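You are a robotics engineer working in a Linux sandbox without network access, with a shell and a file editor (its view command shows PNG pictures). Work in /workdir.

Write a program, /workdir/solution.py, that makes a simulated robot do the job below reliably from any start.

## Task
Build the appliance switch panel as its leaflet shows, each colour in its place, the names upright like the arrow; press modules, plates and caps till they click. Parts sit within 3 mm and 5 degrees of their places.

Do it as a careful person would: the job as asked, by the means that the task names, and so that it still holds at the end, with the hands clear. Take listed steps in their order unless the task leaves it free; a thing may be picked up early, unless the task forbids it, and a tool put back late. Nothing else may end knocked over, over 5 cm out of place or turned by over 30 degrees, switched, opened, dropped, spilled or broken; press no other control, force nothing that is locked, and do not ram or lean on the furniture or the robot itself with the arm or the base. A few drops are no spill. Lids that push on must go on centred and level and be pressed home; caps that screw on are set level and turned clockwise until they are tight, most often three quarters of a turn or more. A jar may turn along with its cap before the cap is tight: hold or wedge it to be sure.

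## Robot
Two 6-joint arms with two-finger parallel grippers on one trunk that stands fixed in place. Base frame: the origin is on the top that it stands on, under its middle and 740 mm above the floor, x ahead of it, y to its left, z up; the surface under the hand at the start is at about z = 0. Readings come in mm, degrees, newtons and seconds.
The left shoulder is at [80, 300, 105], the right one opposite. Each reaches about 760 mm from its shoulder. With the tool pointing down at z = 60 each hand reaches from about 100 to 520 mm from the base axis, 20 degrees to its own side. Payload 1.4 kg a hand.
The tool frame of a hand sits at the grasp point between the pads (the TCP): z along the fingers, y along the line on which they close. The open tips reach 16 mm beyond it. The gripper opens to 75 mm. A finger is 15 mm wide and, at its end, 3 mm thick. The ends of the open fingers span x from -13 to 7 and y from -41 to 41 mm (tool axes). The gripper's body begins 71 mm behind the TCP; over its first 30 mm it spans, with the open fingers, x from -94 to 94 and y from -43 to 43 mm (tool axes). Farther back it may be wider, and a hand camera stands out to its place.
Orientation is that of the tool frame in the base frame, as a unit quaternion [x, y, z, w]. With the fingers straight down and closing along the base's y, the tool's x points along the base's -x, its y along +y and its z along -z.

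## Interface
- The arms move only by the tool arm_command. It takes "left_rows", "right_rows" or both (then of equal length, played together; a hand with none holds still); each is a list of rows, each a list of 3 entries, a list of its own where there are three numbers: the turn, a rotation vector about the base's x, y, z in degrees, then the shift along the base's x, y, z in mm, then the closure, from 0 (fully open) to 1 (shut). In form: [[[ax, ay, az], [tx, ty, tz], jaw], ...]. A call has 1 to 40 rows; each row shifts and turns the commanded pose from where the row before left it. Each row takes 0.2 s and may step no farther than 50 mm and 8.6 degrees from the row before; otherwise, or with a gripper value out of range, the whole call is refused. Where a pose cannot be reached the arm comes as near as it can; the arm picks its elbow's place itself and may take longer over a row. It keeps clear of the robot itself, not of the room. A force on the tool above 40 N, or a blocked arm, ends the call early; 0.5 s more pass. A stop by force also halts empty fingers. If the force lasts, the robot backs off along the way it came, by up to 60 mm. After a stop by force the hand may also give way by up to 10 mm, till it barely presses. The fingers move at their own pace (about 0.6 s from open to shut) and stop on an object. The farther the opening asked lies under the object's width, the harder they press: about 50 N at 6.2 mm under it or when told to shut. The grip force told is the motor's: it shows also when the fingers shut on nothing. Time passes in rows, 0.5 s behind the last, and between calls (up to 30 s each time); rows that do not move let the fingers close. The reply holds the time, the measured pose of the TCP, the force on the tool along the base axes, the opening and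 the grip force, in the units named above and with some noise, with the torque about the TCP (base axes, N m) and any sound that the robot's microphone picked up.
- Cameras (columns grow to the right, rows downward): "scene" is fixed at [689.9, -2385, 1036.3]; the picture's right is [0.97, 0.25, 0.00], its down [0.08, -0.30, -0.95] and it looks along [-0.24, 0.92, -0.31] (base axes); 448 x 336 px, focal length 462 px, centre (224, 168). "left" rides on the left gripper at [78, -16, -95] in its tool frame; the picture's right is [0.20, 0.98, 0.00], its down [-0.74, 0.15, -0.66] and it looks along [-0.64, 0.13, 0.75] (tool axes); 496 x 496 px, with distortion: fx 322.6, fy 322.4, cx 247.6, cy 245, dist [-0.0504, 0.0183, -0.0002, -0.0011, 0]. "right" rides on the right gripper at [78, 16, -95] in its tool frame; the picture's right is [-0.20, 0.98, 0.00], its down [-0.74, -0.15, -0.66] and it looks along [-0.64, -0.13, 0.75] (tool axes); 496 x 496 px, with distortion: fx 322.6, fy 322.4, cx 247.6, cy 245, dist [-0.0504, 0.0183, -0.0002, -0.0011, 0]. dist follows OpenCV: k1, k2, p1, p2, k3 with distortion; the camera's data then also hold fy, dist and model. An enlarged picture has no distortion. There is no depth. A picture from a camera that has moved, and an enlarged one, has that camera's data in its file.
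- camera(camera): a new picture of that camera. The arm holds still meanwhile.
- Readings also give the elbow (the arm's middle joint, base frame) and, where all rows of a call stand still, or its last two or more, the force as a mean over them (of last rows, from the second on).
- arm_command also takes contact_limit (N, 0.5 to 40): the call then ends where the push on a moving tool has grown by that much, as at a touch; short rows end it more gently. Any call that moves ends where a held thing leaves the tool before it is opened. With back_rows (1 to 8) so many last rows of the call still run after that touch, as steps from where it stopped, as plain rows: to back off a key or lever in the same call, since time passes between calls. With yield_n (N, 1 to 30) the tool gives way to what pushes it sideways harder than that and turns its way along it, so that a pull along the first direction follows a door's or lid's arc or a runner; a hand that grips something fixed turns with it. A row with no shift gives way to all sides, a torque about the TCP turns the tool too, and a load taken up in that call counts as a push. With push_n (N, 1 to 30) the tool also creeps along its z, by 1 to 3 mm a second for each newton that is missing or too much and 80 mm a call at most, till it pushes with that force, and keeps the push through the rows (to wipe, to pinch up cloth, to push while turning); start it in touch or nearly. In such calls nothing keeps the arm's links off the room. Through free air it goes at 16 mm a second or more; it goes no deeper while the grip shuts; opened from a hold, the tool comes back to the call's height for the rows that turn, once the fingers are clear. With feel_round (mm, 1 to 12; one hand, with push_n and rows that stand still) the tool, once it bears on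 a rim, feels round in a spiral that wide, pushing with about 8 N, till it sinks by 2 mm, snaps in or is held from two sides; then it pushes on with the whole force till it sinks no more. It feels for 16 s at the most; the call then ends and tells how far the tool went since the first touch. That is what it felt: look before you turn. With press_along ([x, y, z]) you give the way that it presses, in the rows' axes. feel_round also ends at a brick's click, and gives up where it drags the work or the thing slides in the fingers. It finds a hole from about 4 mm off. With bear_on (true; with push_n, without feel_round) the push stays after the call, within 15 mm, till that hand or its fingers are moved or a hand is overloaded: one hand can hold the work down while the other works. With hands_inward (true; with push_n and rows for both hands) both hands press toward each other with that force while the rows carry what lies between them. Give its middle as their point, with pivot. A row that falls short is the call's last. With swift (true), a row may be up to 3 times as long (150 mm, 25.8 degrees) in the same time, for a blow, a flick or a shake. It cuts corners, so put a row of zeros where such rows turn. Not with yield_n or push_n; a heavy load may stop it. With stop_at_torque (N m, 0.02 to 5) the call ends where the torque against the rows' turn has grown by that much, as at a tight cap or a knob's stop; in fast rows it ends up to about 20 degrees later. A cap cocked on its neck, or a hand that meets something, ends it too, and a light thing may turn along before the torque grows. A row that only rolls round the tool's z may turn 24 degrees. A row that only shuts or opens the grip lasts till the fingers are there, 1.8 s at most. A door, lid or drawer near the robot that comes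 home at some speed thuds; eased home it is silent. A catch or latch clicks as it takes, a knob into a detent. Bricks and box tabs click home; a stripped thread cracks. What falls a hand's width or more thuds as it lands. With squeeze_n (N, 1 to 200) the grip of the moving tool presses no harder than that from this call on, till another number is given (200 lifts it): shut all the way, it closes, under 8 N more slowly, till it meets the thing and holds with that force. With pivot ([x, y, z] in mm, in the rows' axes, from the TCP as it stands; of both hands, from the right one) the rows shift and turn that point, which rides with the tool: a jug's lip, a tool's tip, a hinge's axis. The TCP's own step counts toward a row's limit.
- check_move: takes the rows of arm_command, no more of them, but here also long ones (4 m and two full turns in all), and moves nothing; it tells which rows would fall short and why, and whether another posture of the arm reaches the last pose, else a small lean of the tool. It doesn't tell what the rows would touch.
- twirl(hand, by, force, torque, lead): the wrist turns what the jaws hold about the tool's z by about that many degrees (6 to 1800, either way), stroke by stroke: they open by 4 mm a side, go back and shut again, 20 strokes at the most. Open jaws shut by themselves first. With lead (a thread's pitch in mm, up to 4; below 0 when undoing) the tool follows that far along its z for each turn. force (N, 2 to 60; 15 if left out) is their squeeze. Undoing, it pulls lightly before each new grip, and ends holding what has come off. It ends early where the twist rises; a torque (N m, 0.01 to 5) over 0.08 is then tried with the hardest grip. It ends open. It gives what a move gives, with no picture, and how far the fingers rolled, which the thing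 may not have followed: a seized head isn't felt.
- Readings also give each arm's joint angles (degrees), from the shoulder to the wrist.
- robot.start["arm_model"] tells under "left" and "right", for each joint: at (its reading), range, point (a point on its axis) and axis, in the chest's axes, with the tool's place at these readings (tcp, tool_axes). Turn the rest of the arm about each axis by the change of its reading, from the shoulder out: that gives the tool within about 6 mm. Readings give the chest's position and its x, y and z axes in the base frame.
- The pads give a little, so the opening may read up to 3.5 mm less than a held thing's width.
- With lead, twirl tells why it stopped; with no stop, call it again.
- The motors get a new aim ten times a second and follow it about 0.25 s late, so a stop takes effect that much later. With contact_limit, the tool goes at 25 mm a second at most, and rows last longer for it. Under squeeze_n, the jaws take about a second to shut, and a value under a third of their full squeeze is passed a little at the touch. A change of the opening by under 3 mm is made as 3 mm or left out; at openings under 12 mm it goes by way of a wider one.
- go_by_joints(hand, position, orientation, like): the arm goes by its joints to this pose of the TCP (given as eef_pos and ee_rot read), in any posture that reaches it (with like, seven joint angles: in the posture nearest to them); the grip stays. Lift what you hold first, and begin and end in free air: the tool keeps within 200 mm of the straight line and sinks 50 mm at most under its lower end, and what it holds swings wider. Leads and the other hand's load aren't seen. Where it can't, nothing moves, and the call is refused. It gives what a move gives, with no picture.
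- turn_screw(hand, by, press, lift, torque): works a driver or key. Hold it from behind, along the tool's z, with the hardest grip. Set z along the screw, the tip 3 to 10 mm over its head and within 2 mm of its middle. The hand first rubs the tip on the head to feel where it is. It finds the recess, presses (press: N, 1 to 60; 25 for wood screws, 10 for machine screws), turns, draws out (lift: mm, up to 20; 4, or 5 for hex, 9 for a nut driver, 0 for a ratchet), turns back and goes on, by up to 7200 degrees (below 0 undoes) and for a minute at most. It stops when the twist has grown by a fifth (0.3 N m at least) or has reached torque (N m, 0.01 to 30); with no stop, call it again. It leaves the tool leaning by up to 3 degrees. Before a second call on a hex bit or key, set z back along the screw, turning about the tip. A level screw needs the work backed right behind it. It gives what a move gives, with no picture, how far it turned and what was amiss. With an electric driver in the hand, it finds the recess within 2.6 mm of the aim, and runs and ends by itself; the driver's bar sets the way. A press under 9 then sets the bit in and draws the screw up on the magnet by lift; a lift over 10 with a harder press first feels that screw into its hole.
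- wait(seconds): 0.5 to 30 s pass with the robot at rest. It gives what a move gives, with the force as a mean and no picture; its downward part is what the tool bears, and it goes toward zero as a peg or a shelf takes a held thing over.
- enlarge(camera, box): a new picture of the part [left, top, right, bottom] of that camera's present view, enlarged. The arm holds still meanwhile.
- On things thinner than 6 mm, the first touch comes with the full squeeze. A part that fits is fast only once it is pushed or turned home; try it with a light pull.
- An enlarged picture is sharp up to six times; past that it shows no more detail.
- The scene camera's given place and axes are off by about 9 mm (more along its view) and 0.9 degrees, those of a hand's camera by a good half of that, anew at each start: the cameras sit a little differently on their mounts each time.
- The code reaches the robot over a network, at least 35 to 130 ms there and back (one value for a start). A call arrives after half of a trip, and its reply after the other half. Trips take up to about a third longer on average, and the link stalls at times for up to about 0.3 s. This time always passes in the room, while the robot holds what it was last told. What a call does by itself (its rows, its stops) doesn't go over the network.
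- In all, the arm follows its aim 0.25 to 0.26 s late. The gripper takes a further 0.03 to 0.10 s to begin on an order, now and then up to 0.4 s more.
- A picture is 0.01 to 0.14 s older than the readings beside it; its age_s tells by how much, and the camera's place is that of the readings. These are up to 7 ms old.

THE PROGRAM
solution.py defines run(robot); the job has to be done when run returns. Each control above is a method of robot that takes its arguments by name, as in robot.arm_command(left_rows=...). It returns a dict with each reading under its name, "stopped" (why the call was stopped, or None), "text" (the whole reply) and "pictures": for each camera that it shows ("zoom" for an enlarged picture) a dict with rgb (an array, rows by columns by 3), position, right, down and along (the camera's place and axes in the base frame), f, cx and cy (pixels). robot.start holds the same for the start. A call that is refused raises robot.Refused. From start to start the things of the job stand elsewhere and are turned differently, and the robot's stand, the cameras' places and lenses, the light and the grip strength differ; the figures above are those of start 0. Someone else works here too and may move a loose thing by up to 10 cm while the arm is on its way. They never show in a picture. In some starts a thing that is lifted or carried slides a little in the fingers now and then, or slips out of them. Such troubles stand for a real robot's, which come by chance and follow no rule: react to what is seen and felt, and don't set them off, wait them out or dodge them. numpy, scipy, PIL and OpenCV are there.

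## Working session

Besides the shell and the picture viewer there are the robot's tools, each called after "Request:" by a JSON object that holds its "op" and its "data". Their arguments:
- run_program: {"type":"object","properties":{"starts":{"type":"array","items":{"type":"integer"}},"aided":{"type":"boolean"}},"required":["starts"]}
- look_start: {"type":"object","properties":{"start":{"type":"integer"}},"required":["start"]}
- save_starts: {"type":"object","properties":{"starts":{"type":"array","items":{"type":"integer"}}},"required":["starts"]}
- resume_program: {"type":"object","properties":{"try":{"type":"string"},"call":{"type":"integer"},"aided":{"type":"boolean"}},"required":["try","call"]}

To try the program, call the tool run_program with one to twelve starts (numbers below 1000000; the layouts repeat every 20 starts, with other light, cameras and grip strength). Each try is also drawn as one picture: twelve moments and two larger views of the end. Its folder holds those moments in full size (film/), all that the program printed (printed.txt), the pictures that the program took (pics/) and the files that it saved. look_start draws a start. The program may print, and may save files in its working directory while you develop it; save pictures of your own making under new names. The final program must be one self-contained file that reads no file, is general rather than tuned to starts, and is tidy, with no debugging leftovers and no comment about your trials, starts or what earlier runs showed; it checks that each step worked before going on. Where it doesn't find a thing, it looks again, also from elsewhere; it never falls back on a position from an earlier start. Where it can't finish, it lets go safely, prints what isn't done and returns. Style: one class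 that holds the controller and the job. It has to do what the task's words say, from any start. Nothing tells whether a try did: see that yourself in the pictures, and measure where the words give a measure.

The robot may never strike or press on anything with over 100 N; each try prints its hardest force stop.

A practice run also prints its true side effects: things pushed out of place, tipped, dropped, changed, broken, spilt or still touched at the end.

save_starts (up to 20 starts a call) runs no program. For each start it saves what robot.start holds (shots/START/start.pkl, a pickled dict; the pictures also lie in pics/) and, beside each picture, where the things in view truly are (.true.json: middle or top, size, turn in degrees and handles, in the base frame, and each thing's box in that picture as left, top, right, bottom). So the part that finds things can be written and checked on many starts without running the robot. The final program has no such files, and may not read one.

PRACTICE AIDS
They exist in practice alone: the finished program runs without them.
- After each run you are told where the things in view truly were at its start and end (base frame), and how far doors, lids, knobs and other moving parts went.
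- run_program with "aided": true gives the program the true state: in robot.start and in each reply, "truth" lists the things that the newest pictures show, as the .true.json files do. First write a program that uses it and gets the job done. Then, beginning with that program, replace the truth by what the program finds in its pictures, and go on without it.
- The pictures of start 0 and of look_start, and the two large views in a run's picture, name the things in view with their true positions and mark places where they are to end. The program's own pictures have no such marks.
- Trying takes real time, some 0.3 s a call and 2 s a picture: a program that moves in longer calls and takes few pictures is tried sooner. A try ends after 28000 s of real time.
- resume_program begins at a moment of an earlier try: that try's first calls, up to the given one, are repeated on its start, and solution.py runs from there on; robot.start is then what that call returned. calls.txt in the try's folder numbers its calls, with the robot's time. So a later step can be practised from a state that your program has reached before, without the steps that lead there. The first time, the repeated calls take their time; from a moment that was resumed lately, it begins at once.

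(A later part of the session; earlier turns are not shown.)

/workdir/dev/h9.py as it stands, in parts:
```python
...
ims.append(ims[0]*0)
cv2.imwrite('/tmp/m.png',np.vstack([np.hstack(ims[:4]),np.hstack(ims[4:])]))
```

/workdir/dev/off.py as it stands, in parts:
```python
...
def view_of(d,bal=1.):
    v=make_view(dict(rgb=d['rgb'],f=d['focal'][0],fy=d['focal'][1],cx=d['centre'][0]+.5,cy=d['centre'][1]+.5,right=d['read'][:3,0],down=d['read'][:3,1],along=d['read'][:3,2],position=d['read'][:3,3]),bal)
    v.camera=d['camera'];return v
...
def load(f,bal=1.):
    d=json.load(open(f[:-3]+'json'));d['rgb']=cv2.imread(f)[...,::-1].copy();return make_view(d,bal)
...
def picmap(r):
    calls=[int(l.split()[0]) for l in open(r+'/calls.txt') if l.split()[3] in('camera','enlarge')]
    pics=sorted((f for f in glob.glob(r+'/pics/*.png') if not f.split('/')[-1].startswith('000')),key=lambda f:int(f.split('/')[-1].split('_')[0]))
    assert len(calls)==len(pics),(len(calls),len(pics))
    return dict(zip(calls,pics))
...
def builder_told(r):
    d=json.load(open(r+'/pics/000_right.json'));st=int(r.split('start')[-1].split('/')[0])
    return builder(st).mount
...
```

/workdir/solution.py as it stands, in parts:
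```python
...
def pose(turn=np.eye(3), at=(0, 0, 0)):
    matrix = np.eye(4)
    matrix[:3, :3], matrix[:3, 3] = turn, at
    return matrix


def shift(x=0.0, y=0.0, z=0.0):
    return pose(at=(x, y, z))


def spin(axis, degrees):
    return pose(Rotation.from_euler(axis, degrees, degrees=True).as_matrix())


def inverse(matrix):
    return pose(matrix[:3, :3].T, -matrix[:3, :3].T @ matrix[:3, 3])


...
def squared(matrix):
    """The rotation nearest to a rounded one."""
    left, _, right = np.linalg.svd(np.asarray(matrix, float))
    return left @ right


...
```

Request:
{"op": "run_program", "data": {"starts": [500,501,503,505,506,507,511,512,514,516,518,519]}}

```text
start 500: the program ran to its end; ended at 1234 s after 1098 calls; force stops 0; side effects: none; picture: runs/036_start500/film.png
truly, at the start (base frame, mm): grid frame middle [219.0, -14.0, 24.0], turned -45.0 degrees; grid frame middle [158.0, -75.0, 24.0], turned -45.0 degrees; front plate middle [622.0, -417.0, 26.0], turned -45.0 degrees; front plate middle [561.0, -478.0, 26.0], turned -45.0 degrees; red switch module middle [495.0, -537.0, 31.0], turned -45.0 degrees; fuse holder middle [184.0, -226.0, 31.0], turned -45.0 degrees; yellow switch module middle [410.0, -453.0, 31.0], turned -45.0 degrees; fuse holder middle [141.0, -184.0, 31.0], turned -45.0 degrees; green switch module middle [537.0, -580.0, 31.0], turned -45.0 degrees; fuse holder middle [99.0, -141.0, 31.0], turned -45.0 degrees; blue switch module middle [453.0, -495.0, 31.0], turned -45.0 degrees; tiled switch panel middle [357.0, -279.0, 42.0], turned -45.0 degrees; switch panel leaflet middle [536.0, -90.0, 133.0], turned -48.0 degrees; switch kit board middle [357.0, -279.0, 13.0], turned -45.0 degrees
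truly, at the end (base frame, mm): grid frame middle [329.0, -308.0, 70.0], turned -45.0 degrees; grid frame middle [386.0, -251.0, 70.0], turned -45.0 degrees; front plate middle [386.0, -251.0, 79.0], turned -45.0 degrees; front plate middle [329.0, -307.0, 79.0], turned -46.0 degrees; red switch module middle [356.0, -221.0, 71.0], turned -46.0 degrees; fuse holder middle [339.0, -317.0, 70.0], turned -45.0 degrees; fuse cap middle [359.0, -337.0, 97.0], turned -45.0 degrees; yellow switch module middle [376.0, -241.0, 71.0], turned -45.0 degrees; fuse holder middle [358.0, -338.0, 70.0], turned -45.0 degrees; fuse cap middle [339.0, -317.0, 97.0], turned -45.0 degrees; green switch module middle [395.0, -261.0, 70.0], turned -46.0 degrees; fuse holder middle [299.0, -278.0, 70.0], turned -45.0 degrees; fuse cap middle [319.0, -298.0, 97.0], turned -45.0 degrees; blue switch module middle [415.0, -281.0, 70.0], turned -45.0 degrees; fuse holder middle [319.0, -298.0, 70.0], turned -45.0 degrees; fuse cap middle [299.0, -278.0, 97.0], turned -45.0 degrees
The panel is built.

start 501: the program ran to its end; ended at 1281 s after 1116 calls; force stops 0; side effects: none; picture: runs/036_start501/film.png
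truly, at the start (base frame, mm): grid frame middle [219.0, -14.0, 24.0], turned -45.0 degrees; grid frame middle [158.0, -75.0, 24.0], turned -45.0 degrees; front plate middle [622.0, -417.0, 26.0], turned -45.0 degrees; front plate middle [561.0, -478.0, 26.0], turned -45.0 degrees; red switch module middle [495.0, -537.0, 31.0], turned -45.0 degrees; fuse holder middle [184.0, -226.0, 31.0], turned -45.0 degrees; yellow switch module middle [410.0, -453.0, 31.0], turned -45.0 degrees; fuse holder middle [141.0, -184.0, 31.0], turned -45.0 degrees; green switch module middle [537.0, -580.0, 31.0], turned -45.0 degrees; fuse holder middle [99.0, -141.0, 31.0], turned -45.0 degrees; blue switch module middle [453.0, -495.0, 31.0], turned -45.0 degrees; fuse holder middle [57.0, -99.0, 31.0], turned -45.0 degrees; tiled switch panel middle [357.0, -279.0, 42.0], turned -45.0 degrees; switch kit board middle [357.0, -279.0, 13.0], turned -45.0 degrees; switch panel leaflet middle [542.0, -88.0, 133.0], turned -46.0 degrees
truly, at the end (base frame, mm): grid frame middle [385.0, -251.0, 70.0], turned -45.0 degrees; grid frame middle [329.0, -307.0, 70.0], turned -45.0 degrees; front plate middle [386.0, -251.0, 79.0], turned -46.0 degrees; front plate middle [329.0, -307.0, 79.0], turned -46.0 degrees; red switch module middle [356.0, -221.0, 70.0], turned -45.0 degrees; fuse holder middle [339.0, -317.0, 70.0], turned -45.0 degrees; fuse cap middle [319.0, -297.0, 97.0], turned -45.0 degrees; yellow switch module middle [375.0, -241.0, 71.0], turned -45.0 degrees; fuse holder middle [359.0, -337.0, 70.0], turned -45.0 degrees; fuse cap middle [359.0, -337.0, 97.0], turned -43.0 degrees; green switch module middle [395.0, -261.0, 70.0], turned -45.0 degrees; fuse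 holder middle [319.0, -298.0, 70.0], turned -45.0 degrees; fuse cap middle [339.0, -317.0, 97.0], turned -45.0 degrees; blue switch module middle [415.0, -281.0, 71.0], turned -45.0 degrees; fuse holder middle [300.0, -277.0, 70.0], turned -45.0 degrees; fuse cap middle [299.0, -278.0, 97.0], turned -47.0 degrees
The panel is built.

start 503: the program ran to its end; ended at 1175 s after 1055 calls; force stops 0; side effects: none; picture: runs/036_start503/film.png
truly, at the start (base frame, mm): grid frame middle [219.0, -14.0, 24.0], turned -45.0 degrees; front plate middle [622.0, -417.0, 26.0], turned -45.0 degrees; front plate middle [561.0, -478.0, 26.0], turned -45.0 degrees; red switch module middle [495.0, -537.0, 31.0], turned -45.0 degrees; yellow switch module middle [410.0, -453.0, 31.0], turned -45.0 degrees; green switch module middle [537.0, -580.0, 31.0], turned -45.0 degrees; fuse holder middle [99.0, -141.0, 31.0], turned -45.0 degrees; blue switch module middle [453.0, -495.0, 31.0], turned -45.0 degrees; switch panel leaflet middle [500.0, -54.0, 133.0], turned -45.0 degrees; tiled switch panel middle [357.0, -279.0, 42.0], turned -45.0 degrees; switch kit board middle [357.0, -279.0, 13.0], turned -45.0 degrees
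truly, at the end (base frame, mm): grid frame middle [385.0, -251.0, 70.0], turned -45.0 degrees; grid frame middle [329.0, -308.0, 70.0], turned -45.0 degrees; front plate middle [329.0, -308.0, 79.0], turned -46.0 degrees; front plate middle [386.0, -251.0, 79.0], turned -45.0 degrees; red switch module middle [355.0, -222.0, 71.0], turned -45.0 degrees; fuse holder middle [319.0, -298.0, 70.0], turned -46.0 degrees; fuse cap middle [359.0, -337.0, 97.0], turned -46.0 degrees; yellow switch module middle [375.0, -241.0, 71.0], turned -44.0 degrees; fuse holder middle [358.0, -338.0, 70.0], turned -45.0 degrees; fuse cap middle [339.0, -317.0, 97.0], turned -44.0 degrees; green switch module middle [395.0, -261.0, 70.0], turned -45.0 degrees; fuse holder middle [299.0, -278.0, 70.0], turned -46.0 degrees; fuse cap middle [319.0, -298.0, 97.0], turned -45.0 degrees; blue switch module middle [415.0, -281.0, 70.0], turned -45.0 degrees; fuse holder middle [339.0, -318.0, 70.0], turned -45.0 degrees; fuse cap middle [299.0, -278.0, 97.0], turned -46.0 degrees
The panel is built.

start 505: the program ran to its end; ended at 1272 s after 1139 calls; force stops 0; side effects: none; picture: runs/036_start505/film.png
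truly, at the start (base frame, mm): grid frame middle [219.0, -14.0, 24.0], turned -45.0 degrees; grid frame middle [158.0, -75.0, 24.0], turned -45.0 degrees; front plate middle [622.0, -417.0, 26.0], turned -45.0 degrees; front plate middle [561.0, -478.0, 26.0], turned -45.0 degrees; red switch module middle [495.0, -537.0, 31.0], turned -45.0 degrees; yellow switch module middle [410.0, -453.0, 31.0], turned -45.0 degrees; fuse cap middle [487.0, -380.0, 20.0], turned -45.0 degrees; green switch module middle [537.0, -580.0, 31.0], turned -45.0 degrees; blue switch module middle [453.0, -495.0, 31.0], turned -45.0 degrees; tiled switch panel middle [357.0, -279.0, 42.0], turned -45.0 degrees; switch panel leaflet middle [527.0, -85.0, 133.0], turned -45.0 degrees; switch kit board middle [357.0, -279.0, 13.0], turned -45.0 degrees
truly, at the end (base frame, mm): grid frame middle [385.0, -251.0, 70.0], turned -45.0 degrees; grid frame middle [329.0, -308.0, 70.0], turned -45.0 degrees; front plate middle [329.0, -308.0, 79.0], turned -46.0 degrees; front plate middle [386.0, -251.0, 79.0], turned -45.0 degrees; red switch module middle [356.0, -221.0, 70.0], turned -45.0 degrees; fuse holder middle [299.0, -278.0, 70.0], turned -46.0 degrees; fuse cap middle [339.0, -317.0, 97.0], turned -44.0 degrees; yellow switch module middle [375.0, -242.0, 70.0], turned -45.0 degrees; fuse holder middle [358.0, -338.0, 70.0], turned -45.0 degrees; fuse cap middle [359.0, -337.0, 97.0], turned -45.0 degrees; green switch module middle [395.0, -261.0, 70.0], turned -44.0 degrees; fuse holder middle [319.0, -298.0, 70.0], turned -45.0 degrees; fuse cap middle [319.0, -298.0, 97.0], turned -43.0 degrees; blue switch module middle [415.0, -281.0, 70.0], turned -45.0 degrees; fuse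 holder middle [339.0, -318.0, 70.0], turned -45.0 degrees; fuse cap middle [299.0, -278.0, 97.0], turned -47.0 degrees
The panel is built.

start 506: the program ran to its end; ended at 1253 s after 1102 calls; force stops 0; side effects: none; picture: runs/036_start506/film.png
truly, at the start (base frame, mm): grid frame middle [158.0, -75.0, 24.0], turned -45.0 degrees; front plate middle [622.0, -417.0, 26.0], turned -45.0 degrees; front plate middle [561.0, -478.0, 26.0], turned -45.0 degrees; red switch module middle [495.0, -537.0, 31.0], turned -45.0 degrees; yellow switch module middle [410.0, -453.0, 31.0], turned -45.0 degrees; fuse holder middle [141.0, -184.0, 31.0], turned -45.0 degrees; green switch module middle [537.0, -580.0, 31.0], turned -45.0 degrees; blue switch module middle [453.0, -495.0, 31.0], turned -45.0 degrees; switch panel leaflet middle [507.0, -57.0, 133.0], turned -48.0 degrees; swan neck spout middle [151.0, -422.0, -271.0], turned -135.0 degrees; tiled switch panel middle [357.0, -279.0, 42.0], turned -45.0 degrees; switch kit board middle [357.0, -279.0, 13.0], turned -45.0 degrees
truly, at the end (base frame, mm): grid frame middle [329.0, -308.0, 70.0], turned -45.0 degrees; grid frame middle [385.0, -251.0, 70.0], turned -45.0 degrees; front plate middle [386.0, -251.0, 79.0], turned -45.0 degrees; front plate middle [329.0, -308.0, 79.0], turned -45.0 degrees; red switch module middle [356.0, -222.0, 70.0], turned -45.0 degrees; fuse holder middle [319.0, -298.0, 70.0], turned -45.0 degrees; fuse cap middle [359.0, -337.0, 97.0], turned -45.0 degrees; yellow switch module middle [375.0, -241.0, 70.0], turned -45.0 degrees; fuse holder middle [339.0, -318.0, 70.0], turned -45.0 degrees; fuse cap middle [339.0, -317.0, 97.0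], turned -44.0 degrees; green switch module middle [395.0, -261.0, 70.0], turned -45.0 degrees; fuse holder middle [299.0, -278.0, 70.0], turned -45.0 degrees; fuse cap middle [319.0, -298.0, 97.0], turned -43.0 degrees; blue switch module middle [415.0, -281.0, 71.0], turned -45.0 degrees; fuse holder middle [359.0, -338.0, 70.0], turned -45.0 degrees; fuse cap middle [299.0, -278.0, 97.0], turned -46.0 degrees
The panel is built.

start 507: the program ran to its end; ended at 1333 s after 1208 calls; force stops 0; side effects: none; picture: runs/036_start507/film.png
truly, at the start (base frame, mm): grid frame middle [219.0, -14.0, 24.0], turned -45.0 degrees; grid frame middle [158.0, -75.0, 24.0], turned -45.0 degrees; front plate middle [622.0, -417.0, 26.0], turned -45.0 degrees; front plate middle [561.0, -478.0, 26.0], turned -45.0 degrees; red switch module middle [495.0, -537.0, 31.0], turned -45.0 degrees; fuse holder middle [184.0, -226.0, 31.0], turned -45.0 degrees; fuse cap middle [457.0, -410.0, 20.0], turned -45.0 degrees; yellow switch module middle [410.0, -453.0, 31.0], turned -45.0 degrees; fuse holder middle [141.0, -184.0, 31.0], turned -45.0 degrees; fuse cap middle [487.0, -380.0, 20.0], turned -45.0 degrees; green switch module middle [537.0, -580.0, 31.0], turned -45.0 degrees; fuse holder middle [99.0, -141.0, 31.0], turned -45.0 degrees; fuse cap middle [518.0, -349.0, 20.0], turned -45.0 degrees; blue switch module middle [453.0, -495.0, 31.0], turned -45.0 degrees; fuse holder middle [57.0, -99.0, 31.0], turned -45.0 degrees; fuse cap middle [548.0, -319.0, 20.0], turned -45.0 degrees
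truly, at the end (base frame, mm): grid frame middle [329.0, -308.0, 70.0], turned -45.0 degrees; grid frame middle [386.0, -251.0, 70.0], turned -45.0 degrees; front plate middle [329.0, -307.0, 79.0], turned -46.0 degrees; front plate middle [386.0, -251.0, 79.0], turned -45.0 degrees; red switch module middle [356.0, -221.0, 70.0], turned -45.0 degrees; fuse holder middle [319.0, -298.0, 70.0], turned -45.0 degrees; fuse cap middle [359.0, -337.0, 97.0], turned -46.0 degrees; yellow switch module middle [375.0, -241.0, 71.0], turned -45.0 degrees; fuse holder middle [358.0, -337.0, 70.0], turned -46.0 degrees; fuse cap middle [299.0, -278.0, 97.0], turned -47.0 degrees; green switch module middle [395.0, -261.0, 70.0], turned -45.0 degrees; fuse holder middle [299.0, -278.0, 70.0], turned -45.0 degrees; fuse cap middle [339.0, -317.0, 97.0], turned -41.0 degrees; blue switch module middle [415.0, -281.0, 70.0], turned -45.0 degrees; fuse holder middle [339.0, -318.0, 70.0], turned -45.0 degrees; fuse cap middle [319.0, -297.0, 97.0], turned -44.0 degrees
The panel is built.

start 511: the program ran to its end; ended at 1211 s after 1107 calls; force stops 0; side effects: none; picture: runs/036_start511/film.png
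truly, at the start (base frame, mm): grid frame middle [219.0, -14.0, 24.0], turned -45.0 degrees; grid frame middle [158.0, -75.0, 24.0], turned -45.0 degrees; front plate middle [622.0, -417.0, 26.0], turned -45.0 degrees; front plate middle [561.0, -478.0, 26.0], turned -45.0 degrees; red switch module middle [495.0, -537.0, 31.0], turned -45.0 degrees; fuse holder middle [184.0, -226.0, 31.0], turned -45.0 degrees; yellow switch module middle [410.0, -453.0, 31.0], turned -45.0 degrees; green switch module middle [537.0, -580.0, 31.0], turned -45.0 degrees; blue switch module middle [453.0, -495.0, 31.0], turned -45.0 degrees; tiled switch panel middle [357.0, -279.0, 42.0], turned -45.0 degrees; switch kit board middle [357.0, -279.0, 13.0], turned -45.0 degrees; switch panel leaflet middle [559.0, -108.0, 133.0], turned -48.0 degrees
truly, at the end (base frame, mm): grid frame middle [386.0, -251.0, 70.0], turned -45.0 degrees; grid frame middle [329.0, -307.0, 70.0], turned -45.0 degrees; front plate middle [386.0, -251.0, 79.0], turned -46.0 degrees; front plate middle [329.0, -307.0, 79.0], turned -45.0 degrees; red switch module middle [356.0, -221.0, 71.0], turned -46.0 degrees; fuse holder middle [339.0, -317.0, 70.0], turned -45.0 degrees; fuse cap middle [339.0, -317.0, 97.0], turned -45.0 degrees; yellow switch module middle [376.0, -241.0, 71.0], turned -45.0 degrees; fuse holder middle [359.0, -337.0, 70.0], turned -45.0 degrees; fuse cap middle [359.0, -337.0, 97.0], turned -45.0 degrees; green switch module middle [395.0, -261.0, 71.0], turned -46.0 degrees; fuse holder middle [319.0, -298.0, 70.0], turned -45.0 degrees; fuse cap middle [319.0, -298.0, 97.0], turned -45.0 degrees; blue switch module middle [415.0, -281.0, 71.0], turned -45.0 degrees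; fuse holder middle [299.0, -278.0, 70.0], turned -45.0 degrees; fuse cap middle [299.0, -278.0, 97.0], turned -45.0 degrees
The panel is built.

start 512: the program ran to its end; ended at 1271 s after 1131 calls; force stops 0; side effects: none; picture: runs/036_start512/film.png
truly, at the start (base frame, mm): grid frame middle [219.0, -14.0, 24.0], turned -45.0 degrees; grid frame middle [158.0, -75.0, 24.0], turned -45.0 degrees; front plate middle [622.0, -417.0, 26.0], turned -45.0 degrees; front plate middle [561.0, -478.0, 26.0], turned -45.0 degrees; red switch module middle [495.0, -537.0, 31.0], turned -45.0 degrees; yellow switch module middle [410.0, -453.0, 31.0], turned -45.0 degrees; green switch module middle [537.0, -580.0, 31.0], turned -45.0 degrees; blue switch module middle [453.0, -495.0, 31.0], turned -45.0 degrees; fuse holder middle [57.0, -99.0, 31.0], turned -45.0 degrees; tiled switch panel middle [357.0, -279.0, 42.0], turned -45.0 degrees; switch kit board middle [357.0, -279.0, 13.0], turned -45.0 degrees
truly, at the end (base frame, mm): grid frame middle [329.0, -308.0, 70.0], turned -45.0 degrees; grid frame middle [385.0, -251.0, 70.0], turned -45.0 degrees; front plate middle [329.0, -307.0, 79.0], turned -46.0 degrees; front plate middle [386.0, -251.0, 79.0], turned -45.0 degrees; red switch module middle [356.0, -221.0, 71.0], turned -45.0 degrees; fuse holder middle [319.0, -298.0, 70.0], turned -45.0 degrees; fuse cap middle [339.0, -317.0, 97.0], turned -46.0 degrees; yellow switch module middle [375.0, -241.0, 70.0], turned -45.0 degrees; fuse holder middle [358.0, -338.0, 70.0], turned -45.0 degrees; fuse cap middle [359.0, -337.0, 97.0], turned -44.0 degrees; green switch module middle [395.0, -261.0, 70.0],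 turned -45.0 degrees; fuse holder middle [299.0, -278.0, 70.0], turned -45.0 degrees; fuse cap middle [299.0, -278.0, 97.0], turned -45.0 degrees; blue switch module middle [415.0, -281.0, 71.0], turned -45.0 degrees; fuse holder middle [339.0, -318.0, 70.0], turned -45.0 degrees; fuse cap middle [319.0, -298.0, 97.0], turned -43.0 degrees
The panel is built.

start 514: the program ran to its end; ended at 1234 s after 1143 calls; force stops 0; side effects: none; picture: runs/036_start514/film.png
truly, at the start (base frame, mm): grid frame middle [219.0, -14.0, 24.0], turned -45.0 degrees; grid frame middle [158.0, -75.0, 24.0], turned -45.0 degrees; front plate middle [622.0, -417.0, 26.0], turned -45.0 degrees; front plate middle [561.0, -478.0, 26.0], turned -45.0 degrees; red switch module middle [495.0, -537.0, 31.0], turned -45.0 degrees; fuse holder middle [184.0, -226.0, 31.0], turned -45.0 degrees; yellow switch module middle [410.0, -453.0, 31.0], turned -45.0 degrees; fuse holder middle [141.0, -184.0, 31.0], turned -45.0 degrees; green switch module middle [537.0, -580.0, 31.0], turned -45.0 degrees; fuse holder middle [99.0, -141.0, 31.0], turned -45.0 degrees; blue switch module middle [453.0, -495.0, 31.0], turned -45.0 degrees; fuse holder middle [57.0, -99.0, 31.0], turned -45.0 degrees; tiled switch panel middle [357.0, -279.0, 42.0], turned -45.0 degrees; switch kit board middle [357.0, -279.0, 13.0], turned -45.0 degrees
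truly, at the end (base frame, mm): grid frame middle [329.0, -307.0, 70.0], turned -45.0 degrees; grid frame middle [386.0, -251.0, 70.0], turned -45.0 degrees; front plate middle [386.0, -251.0, 79.0], turned -46.0 degrees; front plate middle [329.0, -307.0, 79.0], turned -46.0 degrees; red switch module middle [356.0, -221.0, 70.0], turned -46.0 degrees; fuse holder middle [319.0, -298.0, 70.0], turned -45.0 degrees; fuse cap middle [359.0, -337.0, 97.0], turned -47.0 degrees; yellow switch module middle [375.0, -241.0, 71.0], turned -45.0 degrees; fuse holder middle [359.0, -337.0, 70.0], turned -46.0 degrees; fuse cap middle [339.0, -317.0, 97.0], turned -46.0 degrees; green switch module middle [395.0, -261.0, 70.0], turned -46.0 degrees; fuse holder middle [300.0, -278.0, 70.0], turned -45.0 degrees; fuse cap middle [319.0, -297.0, 97.0], turned -44.0 degrees; blue switch module middle [415.0, -281.0, 71.0], turned -45.0 degrees; fuse holder middle [339.0, -317.0, 70.0], turned -46.0 degrees; fuse cap middle [300.0, -278.0, 97.0], turned -45.0 degrees
The panel is built.

start 516: the program ran to its end; ended at 1294 s after 1163 calls; force stops 0; side effects: none; picture: runs/036_start516/film.png
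truly, at the start (base frame, mm): grid frame middle [219.0, -14.0, 24.0], turned -45.0 degrees; grid frame middle [158.0, -75.0, 24.0], turned -45.0 degrees; front plate middle [622.0, -417.0, 26.0], turned -45.0 degrees; front plate middle [561.0, -478.0, 26.0], turned -45.0 degrees; red switch module middle [495.0, -537.0, 31.0], turned -45.0 degrees; fuse holder middle [184.0, -226.0, 31.0], turned -45.0 degrees; yellow switch module middle [410.0, -453.0, 31.0], turned -45.0 degrees; fuse holder middle [141.0, -184.0, 31.0], turned -45.0 degrees; green switch module middle [537.0, -580.0, 31.0], turned -45.0 degrees; fuse holder middle [99.0, -141.0, 31.0], turned -45.0 degrees; blue switch module middle [453.0, -495.0, 31.0], turned -45.0 degrees; fuse holder middle [57.0, -99.0, 31.0], turned -45.0 degrees; switch panel leaflet middle [494.0, -60.0, 133.0], turned -45.0 degrees; tiled switch panel middle [357.0, -279.0, 42.0], turned -45.0 degrees; switch kit board middle [357.0, -279.0, 13.0], turned -45.0 degrees
truly, at the end (base frame, mm): grid frame middle [329.0, -308.0, 70.0], turned -45.0 degrees; grid frame middle [385.0, -251.0, 70.0], turned -45.0 degrees; front plate middle [386.0, -251.0, 79.0], turned -45.0 degrees; front plate middle [329.0, -308.0, 79.0], turned -46.0 degrees; red switch module middle [356.0, -222.0, 70.0], turned -46.0 degrees; fuse holder middle [339.0, -318.0, 70.0], turned -46.0 degrees; fuse cap middle [359.0, -337.0, 97.0], turned -45.0 degrees; yellow switch module middle [375.0, -241.0, 70.0], turned -46.0 degrees; fuse holder middle [359.0, -337.0, 70.0], turned -45.0 degrees; fuse cap middle [319.0, -298.0, 97.0], turned -41.0 degrees; green switch module middle [395.0, -261.0, 70.0], turned -45.0 degrees; fuse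 holder middle [319.0, -298.0, 70.0], turned -45.0 degrees; fuse cap middle [339.0, -317.0, 97.0], turned -45.0 degrees; blue switch module middle [415.0, -281.0, 70.0], turned -45.0 degrees; fuse holder middle [299.0, -278.0, 70.0], turned -45.0 degrees; fuse cap middle [299.0, -278.0, 97.0], turned -42.0 degrees
The panel is built.

start 518: the program ran to its end; ended at 1266 s after 1145 calls; force stops 0; side effects: none; picture: runs/036_start518/film.png
truly, at the start (base frame, mm): grid frame middle [219.0, -14.0, 24.0], turned -45.0 degrees; front plate middle [622.0, -417.0, 26.0], turned -45.0 degrees; front plate middle [561.0, -478.0, 26.0], turned -45.0 degrees; red switch module middle [495.0, -537.0, 31.0], turned -45.0 degrees; fuse cap middle [457.0, -410.0, 20.0], turned -45.0 degrees; yellow switch module middle [410.0, -453.0, 31.0], turned -45.0 degrees; fuse cap middle [487.0, -380.0, 20.0], turned -45.0 degrees; green switch module middle [537.0, -580.0, 31.0], turned -45.0 degrees; fuse holder middle [99.0, -141.0, 31.0], turned -45.0 degrees; blue switch module middle [453.0, -495.0, 31.0], turned -45.0 degrees; switch panel leaflet middle [507.0, -53.0, 133.0], turned -44.0 degrees; tiled switch panel middle [357.0, -279.0, 42.0], turned -45.0 degrees; swan neck spout middle [151.0, -422.0, -271.0], turned -135.0 degrees; switch kit board middle [357.0, -279.0, 13.0], turned -45.0 degrees
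truly, at the end (base frame, mm): grid frame middle [385.0, -251.0, 70.0], turned -45.0 degrees; grid frame middle [329.0, -308.0, 70.0], turned -45.0 degrees; front plate middle [329.0, -308.0, 79.0], turned -45.0 degrees; front plate middle [386.0, -251.0, 79.0], turned -45.0 degrees; red switch module middle [355.0, -222.0, 70.0], turned -46.0 degrees; fuse holder middle [299.0, -278.0, 70.0], turned -45.0 degrees; fuse cap middle [359.0, -337.0, 97.0], turned -43.0 degrees; yellow switch module middle [376.0, -241.0, 70.0], turned -45.0 degrees; fuse holder middle [358.0, -338.0, 70.0], turned -45.0 degrees; fuse cap middle [319.0, -298.0, 97.0], turned -43.0 degrees; green switch module middle [395.0, -261.0, 70.0], turned -45.0 degrees; fuse holder middle [319.0, -298.0, 70.0], turned -45.0 degrees; fuse cap middle [339.0, -317.0, 97.0], turned -44.0 degrees; blue switch module middle [415.0, -280.0, 70.0], turned -45.0 degrees; fuse holder middle [339.0, -318.0, 70.0], turned -44.0 degrees; fuse cap middle [299.0, -278.0, 97.0], turned -45.0 degrees
The panel is built.

start 519: the program ran to its end; ended at 1360 s after 1153 calls; force stops 0; side effects: none; picture: runs/036_start519/film.png
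truly, at the start (base frame, mm): grid frame middle [219.0, -14.0, 24.0], turned -45.0 degrees; grid frame middle [158.0, -75.0, 24.0], turned -45.0 degrees; front plate middle [622.0, -417.0, 26.0], turned -45.0 degrees; front plate middle [561.0, -478.0, 26.0], turned -45.0 degrees; red switch module middle [495.0, -537.0, 31.0], turned -45.0 degrees; fuse holder middle [184.0, -226.0, 31.0], turned -45.0 degrees; yellow switch module middle [410.0, -453.0, 31.0], turned -45.0 degrees; fuse holder middle [141.0, -184.0, 31.0], turned -45.0 degrees; fuse cap middle [487.0, -380.0, 20.0], turned -45.0 degrees; green switch module middle [537.0, -580.0, 31.0], turned -45.0 degrees; fuse holder middle [99.0, -141.0, 31.0], turned -45.0 degrees; blue switch module middle [453.0, -495.0, 31.0], turned -45.0 degrees; tiled switch panel middle [357.0, -279.0, 42.0], turned -45.0 degrees; switch kit board middle [357.0, -279.0, 13.0], turned -45.0 degrees
truly, at the end (base frame, mm): grid frame middle [385.0, -251.0, 70.0], turned -45.0 degrees; grid frame middle [329.0, -308.0, 70.0], turned -45.0 degrees; front plate middle [329.0, -307.0, 79.0], turned -46.0 degrees; front plate middle [386.0, -251.0, 79.0], turned -45.0 degrees; red switch module middle [355.0, -222.0, 71.0], turned -45.0 degrees; fuse holder middle [319.0, -298.0, 70.0], turned -45.0 degrees; fuse cap middle [339.0, -317.0, 97.0], turned -46.0 degrees; yellow switch module middle [376.0, -241.0, 70.0], turned -45.0 degrees; fuse holder middle [299.0, -278.0, 70.0], turned -46.0 degrees; fuse cap middle [359.0, -337.0, 97.0], turned -43.0 degrees; green switch module middle [395.0, -261.0, 70.0], turned -46.0 degrees; fuse holder middle [358.0, -338.0, 70.0], turned -45.0 degrees; fuse cap middle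 [319.0, -298.0, 97.0], turned -45.0 degrees; blue switch module middle [415.0, -281.0, 70.0], turned -45.0 degrees; fuse holder middle [339.0, -317.0, 70.0], turned -45.0 degrees; fuse cap middle [299.0, -278.0, 97.0], turned -45.0 degrees
The panel is built.
```

```bash
cd /workdir/dev; cat > v1.py <<'E'
from off import *
K=shift(357,-279,0)@spin('z',-45);ims=[];ends=[]
for r in sorted(glob.glob('/workdir/runs/036_*')):
    pm=picmap(r);told=builder_told(r);rows=[]
    for n,f in sorted(pm.items()):
        if 'right' not in f: continue
        d=json.load(open(f[:-3]+'json'));T=inverse(K)@pose(squared(np.array([d['right'],d['down'],d['along']]).T),d['position'])@inverse(told)
        rows.append((n,f,T[:3,3]))
    visits=[]
    for n,f,p in rows:
        low=p[2]<85 and abs(p[0])>125;over=abs(p[0])<90 and abs(p[1])<80 and p[2]<135
        tag='T' if low else 'P' if over else 'S' if p[2]>175 else None
        if tag and (not visits or visits[-1][0]!=tag): visits.append([tag,n,p.round()])
    seq=''.join(v[0] for v in visits)
    k=[i for i,v in enumerate(visits) if v[0]=='P'][15]
    nxt=visits[k+1][1];cand=[x for x in rows if visits[k][1]<=x[0]<nxt and abs(x[2][0])<90]
    n,f,p=cand[-1]
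    calls=open(r+'/calls.txt').read()
    print(r[-3:],seq,'waits',calls.count(' wait'),'pic',n)
    im=cv2.imread(f)[::-1,::-1].copy();cv2.putText(im,r[-3:],(5,25),0,.9,(0,255,255),2);ims.append(im)
    im=cv2.imread(rows[-1][1])[::-1,::-1].copy();cv2.putText(im,r[-3:],(5,25),0,.9,(0,255,255),2);ends.append(im)
cv2.imwrite('/tmp/m.png',np.vstack([np.hstack(ims[i:i+4]) for i in (0,4,8)]))
cv2.imwrite('/tmp/m2.png',np.vstack([np.hstack(ends[i:i+4]) for i in (0,4,8)]))
E
python3 v1.py; cat ../runs/036_start507/printed.txt
```

```text
500 STPTPTPTPTPTPTPTPTPTPTPTPTPTPTPTPTPTPTPTPS waits 0 pic 845
501 STPTPTPTPTPTPTPTPTPTPTSTPTSPTPTPTPTPTPTPTPTPS waits 1 pic 873
503 STPTPTPTPTPTPTPTPTPTPTSPTSPTPTPTPTPTPTPTPTPS waits 0 pic 805
505 STPTPTPTPTPTPTPTPTPTPTPTPTPTPTPTPTPTPTPTPS waits 0 pic 872
506 STPTPTPTPTPTPTPTPTPTPTPTPTPTPTPTPTPTPTPTPS waits 0 pic 846
507 STPTPTPTPTPTPTPTPTPTPTPTPTPTPTPTPTPTSTPTPTPS waits 0 pic 913
511 STPTPTPTPTPTPTPTPTPTPTPTSPTPTPTPTPTPTPTPTPS waits 0 pic 852
512 STPTPTPTPTPTPTPTPTPTPTPTPTPTPTPTPTPTPTPTPS waits 0 pic 876
514 STPTPTPTPTPTPTPTPTPTPTPTPTPTPTPTPTPTPTPTPS waits 0 pic 883
516 STPTPTPTPTPTPTPTPTPTPTPTSPTPTPTPTPTPTPTPTPS waits 0 pic 914
518 STPTPTPTPTPTPTPTPTPTPTPTSPTPTPTPTPTPTPTPTPS waits 0 pic 885
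519 STPTPTPTPTPTPTPTPTSTPTPTSPTSPTPTPTPTPTPTPTPTPS waits 0 pic 902
The panel is built.
```

View /tmp/m.png

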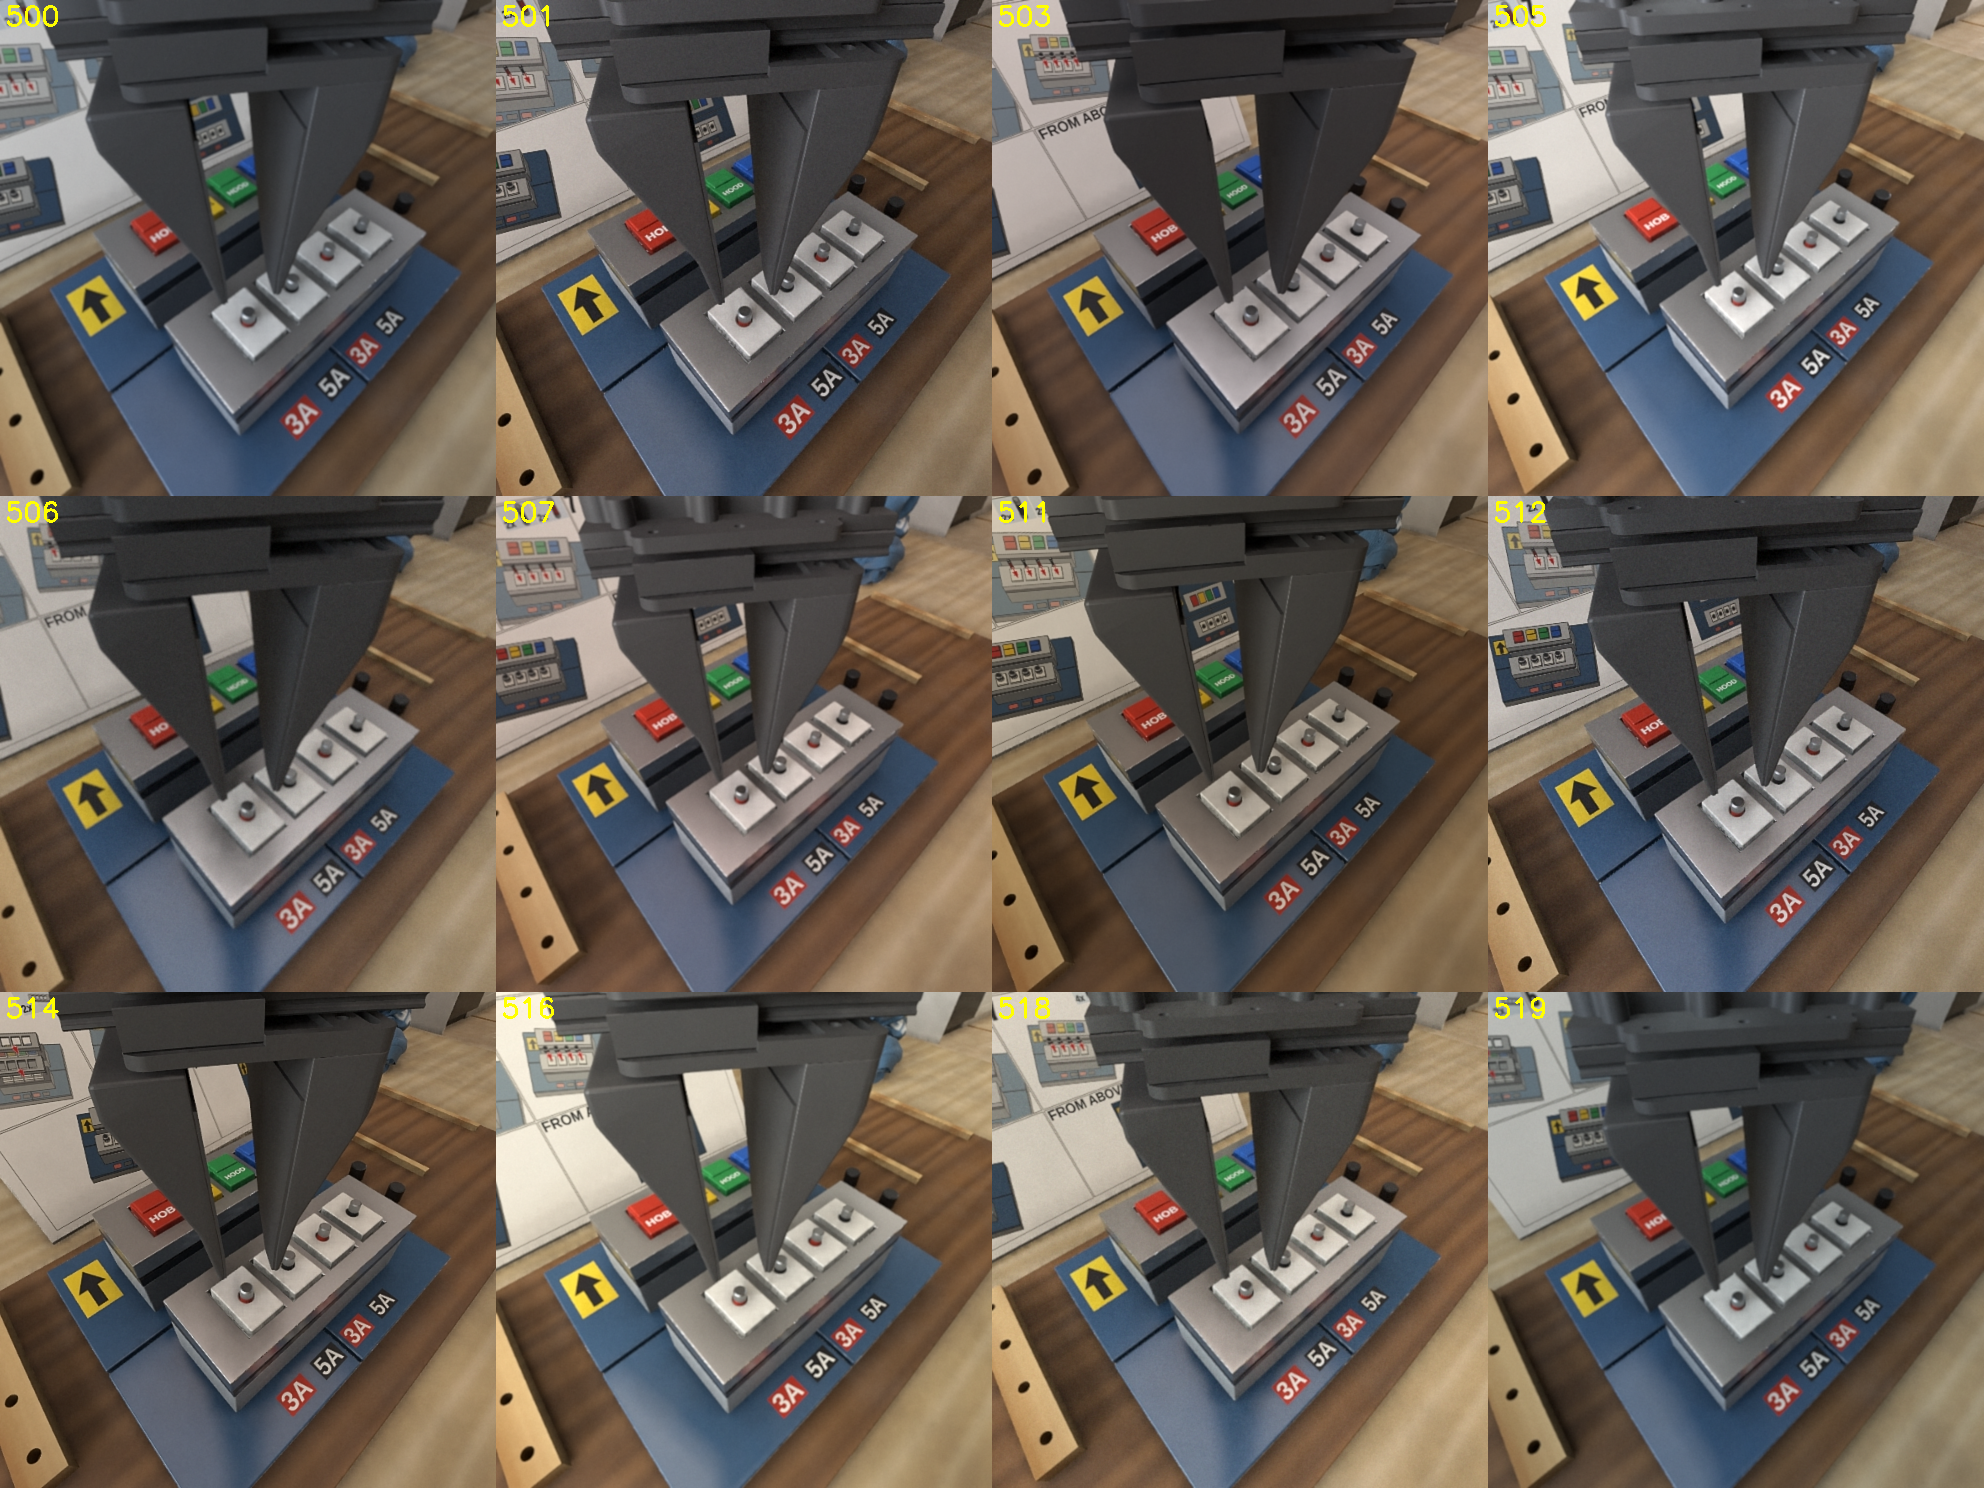

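```bash
cd /workdir/dev; cat > v2.py <<'E'
from off import *
K=shift(357,-279,0)@spin('z',-45);out=[]
for st in (501,507,519):
    r=f'/workdir/runs/036_start{st}';pm=picmap(r);told=builder_told(r);rows=[]
    for n,f in sorted(pm.items()):
        if 'right' not in f: continue
        d=json.load(open(f[:-3]+'json'));T=inverse(K)@pose(squared(np.array([d['right'],d['down'],d['along']]).T),d['position'])@inverse(told)
        rows.append((n,f,T[:3,3]))
    visits=[]
    for i,(n,f,p) in enumerate(rows):
        low=p[2]<85 and abs(p[0])>125;over=abs(p[0])<90 and abs(p[1])<80 and p[2]<135
        tag='T' if low else 'P' if over else 'S' if p[2]>175 else None
        if tag and (not visits or visits[-1][0]!=tag): visits.append([tag,i])
    seq=''.join(v[0] for v in visits);k=seq.index('TST');i=visits[k+1][1];j=visits[k+2][1]
    print(st,[l.split()[0] for l in open(r+'/calls.txt') if ' wait' in l],[(rows[x][0],rows[x][2].round().tolist()) for x in range(visits[k][1]-1,j+1)])
    ims=[]
    for x in (visits[k][1]-1,i-1,j-2,j):
        im=cv2.resize(cv2.imread(rows[x][1])[::-1,::-1],(400,400));cv2.putText(im,f'{st} call {rows[x][0]}',(5,25),0,.7,(0,255,255),2);ims.append(im)
    out.append(np.hstack(ims))
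cv2.imwrite('/tmp/m.png',np.vstack(out))
E
python3 v2.py
```

```text
501 ['563'] [(544, [277.0, 92.0, 135.0]), (546, [279.0, 91.0, 60.0]), (548, [279.0, 90.0, 61.0]), (550, [277.0, 88.0, 30.0]), (552, [279.0, 90.0, 36.0]), (554, [281.0, 90.0, 39.0]), (556, [282.0, 90.0, 41.0]), (558, [280.0, 90.0, 40.0]), (560, [280.0, 90.0, 40.0]), (569, [-39.0, -38.0, 193.0]), (573, [200.0, 39.0, 172.0]), (578, [279.0, 92.0, 129.0]), (580, [281.0, 92.0, 61.0])]
507 [] [(979, [162.0, 63.0, 148.0]), (982, [164.0, 65.0, 62.0]), (985, [164.0, 65.0, 60.0]), (987, [164.0, 66.0, 59.0]), (989, [168.0, 67.0, 47.0]), (997, [-30.0, -33.0, 178.0]), (1001, [109.0, 27.0, 169.0]), (1006, [204.0, 32.0, 146.0]), (1009, [206.0, 35.0, 57.0])]
519 [] [(489, [-166.0, -80.0, 133.0]), (491, [-170.0, -81.0, 81.0]), (497, [-36.0, -27.0, 184.0]), (501, [-170.0, -89.0, 136.0]), (506, [-161.0, -44.0, 131.0]), (508, [-160.0, -44.0, 81.0])]
```

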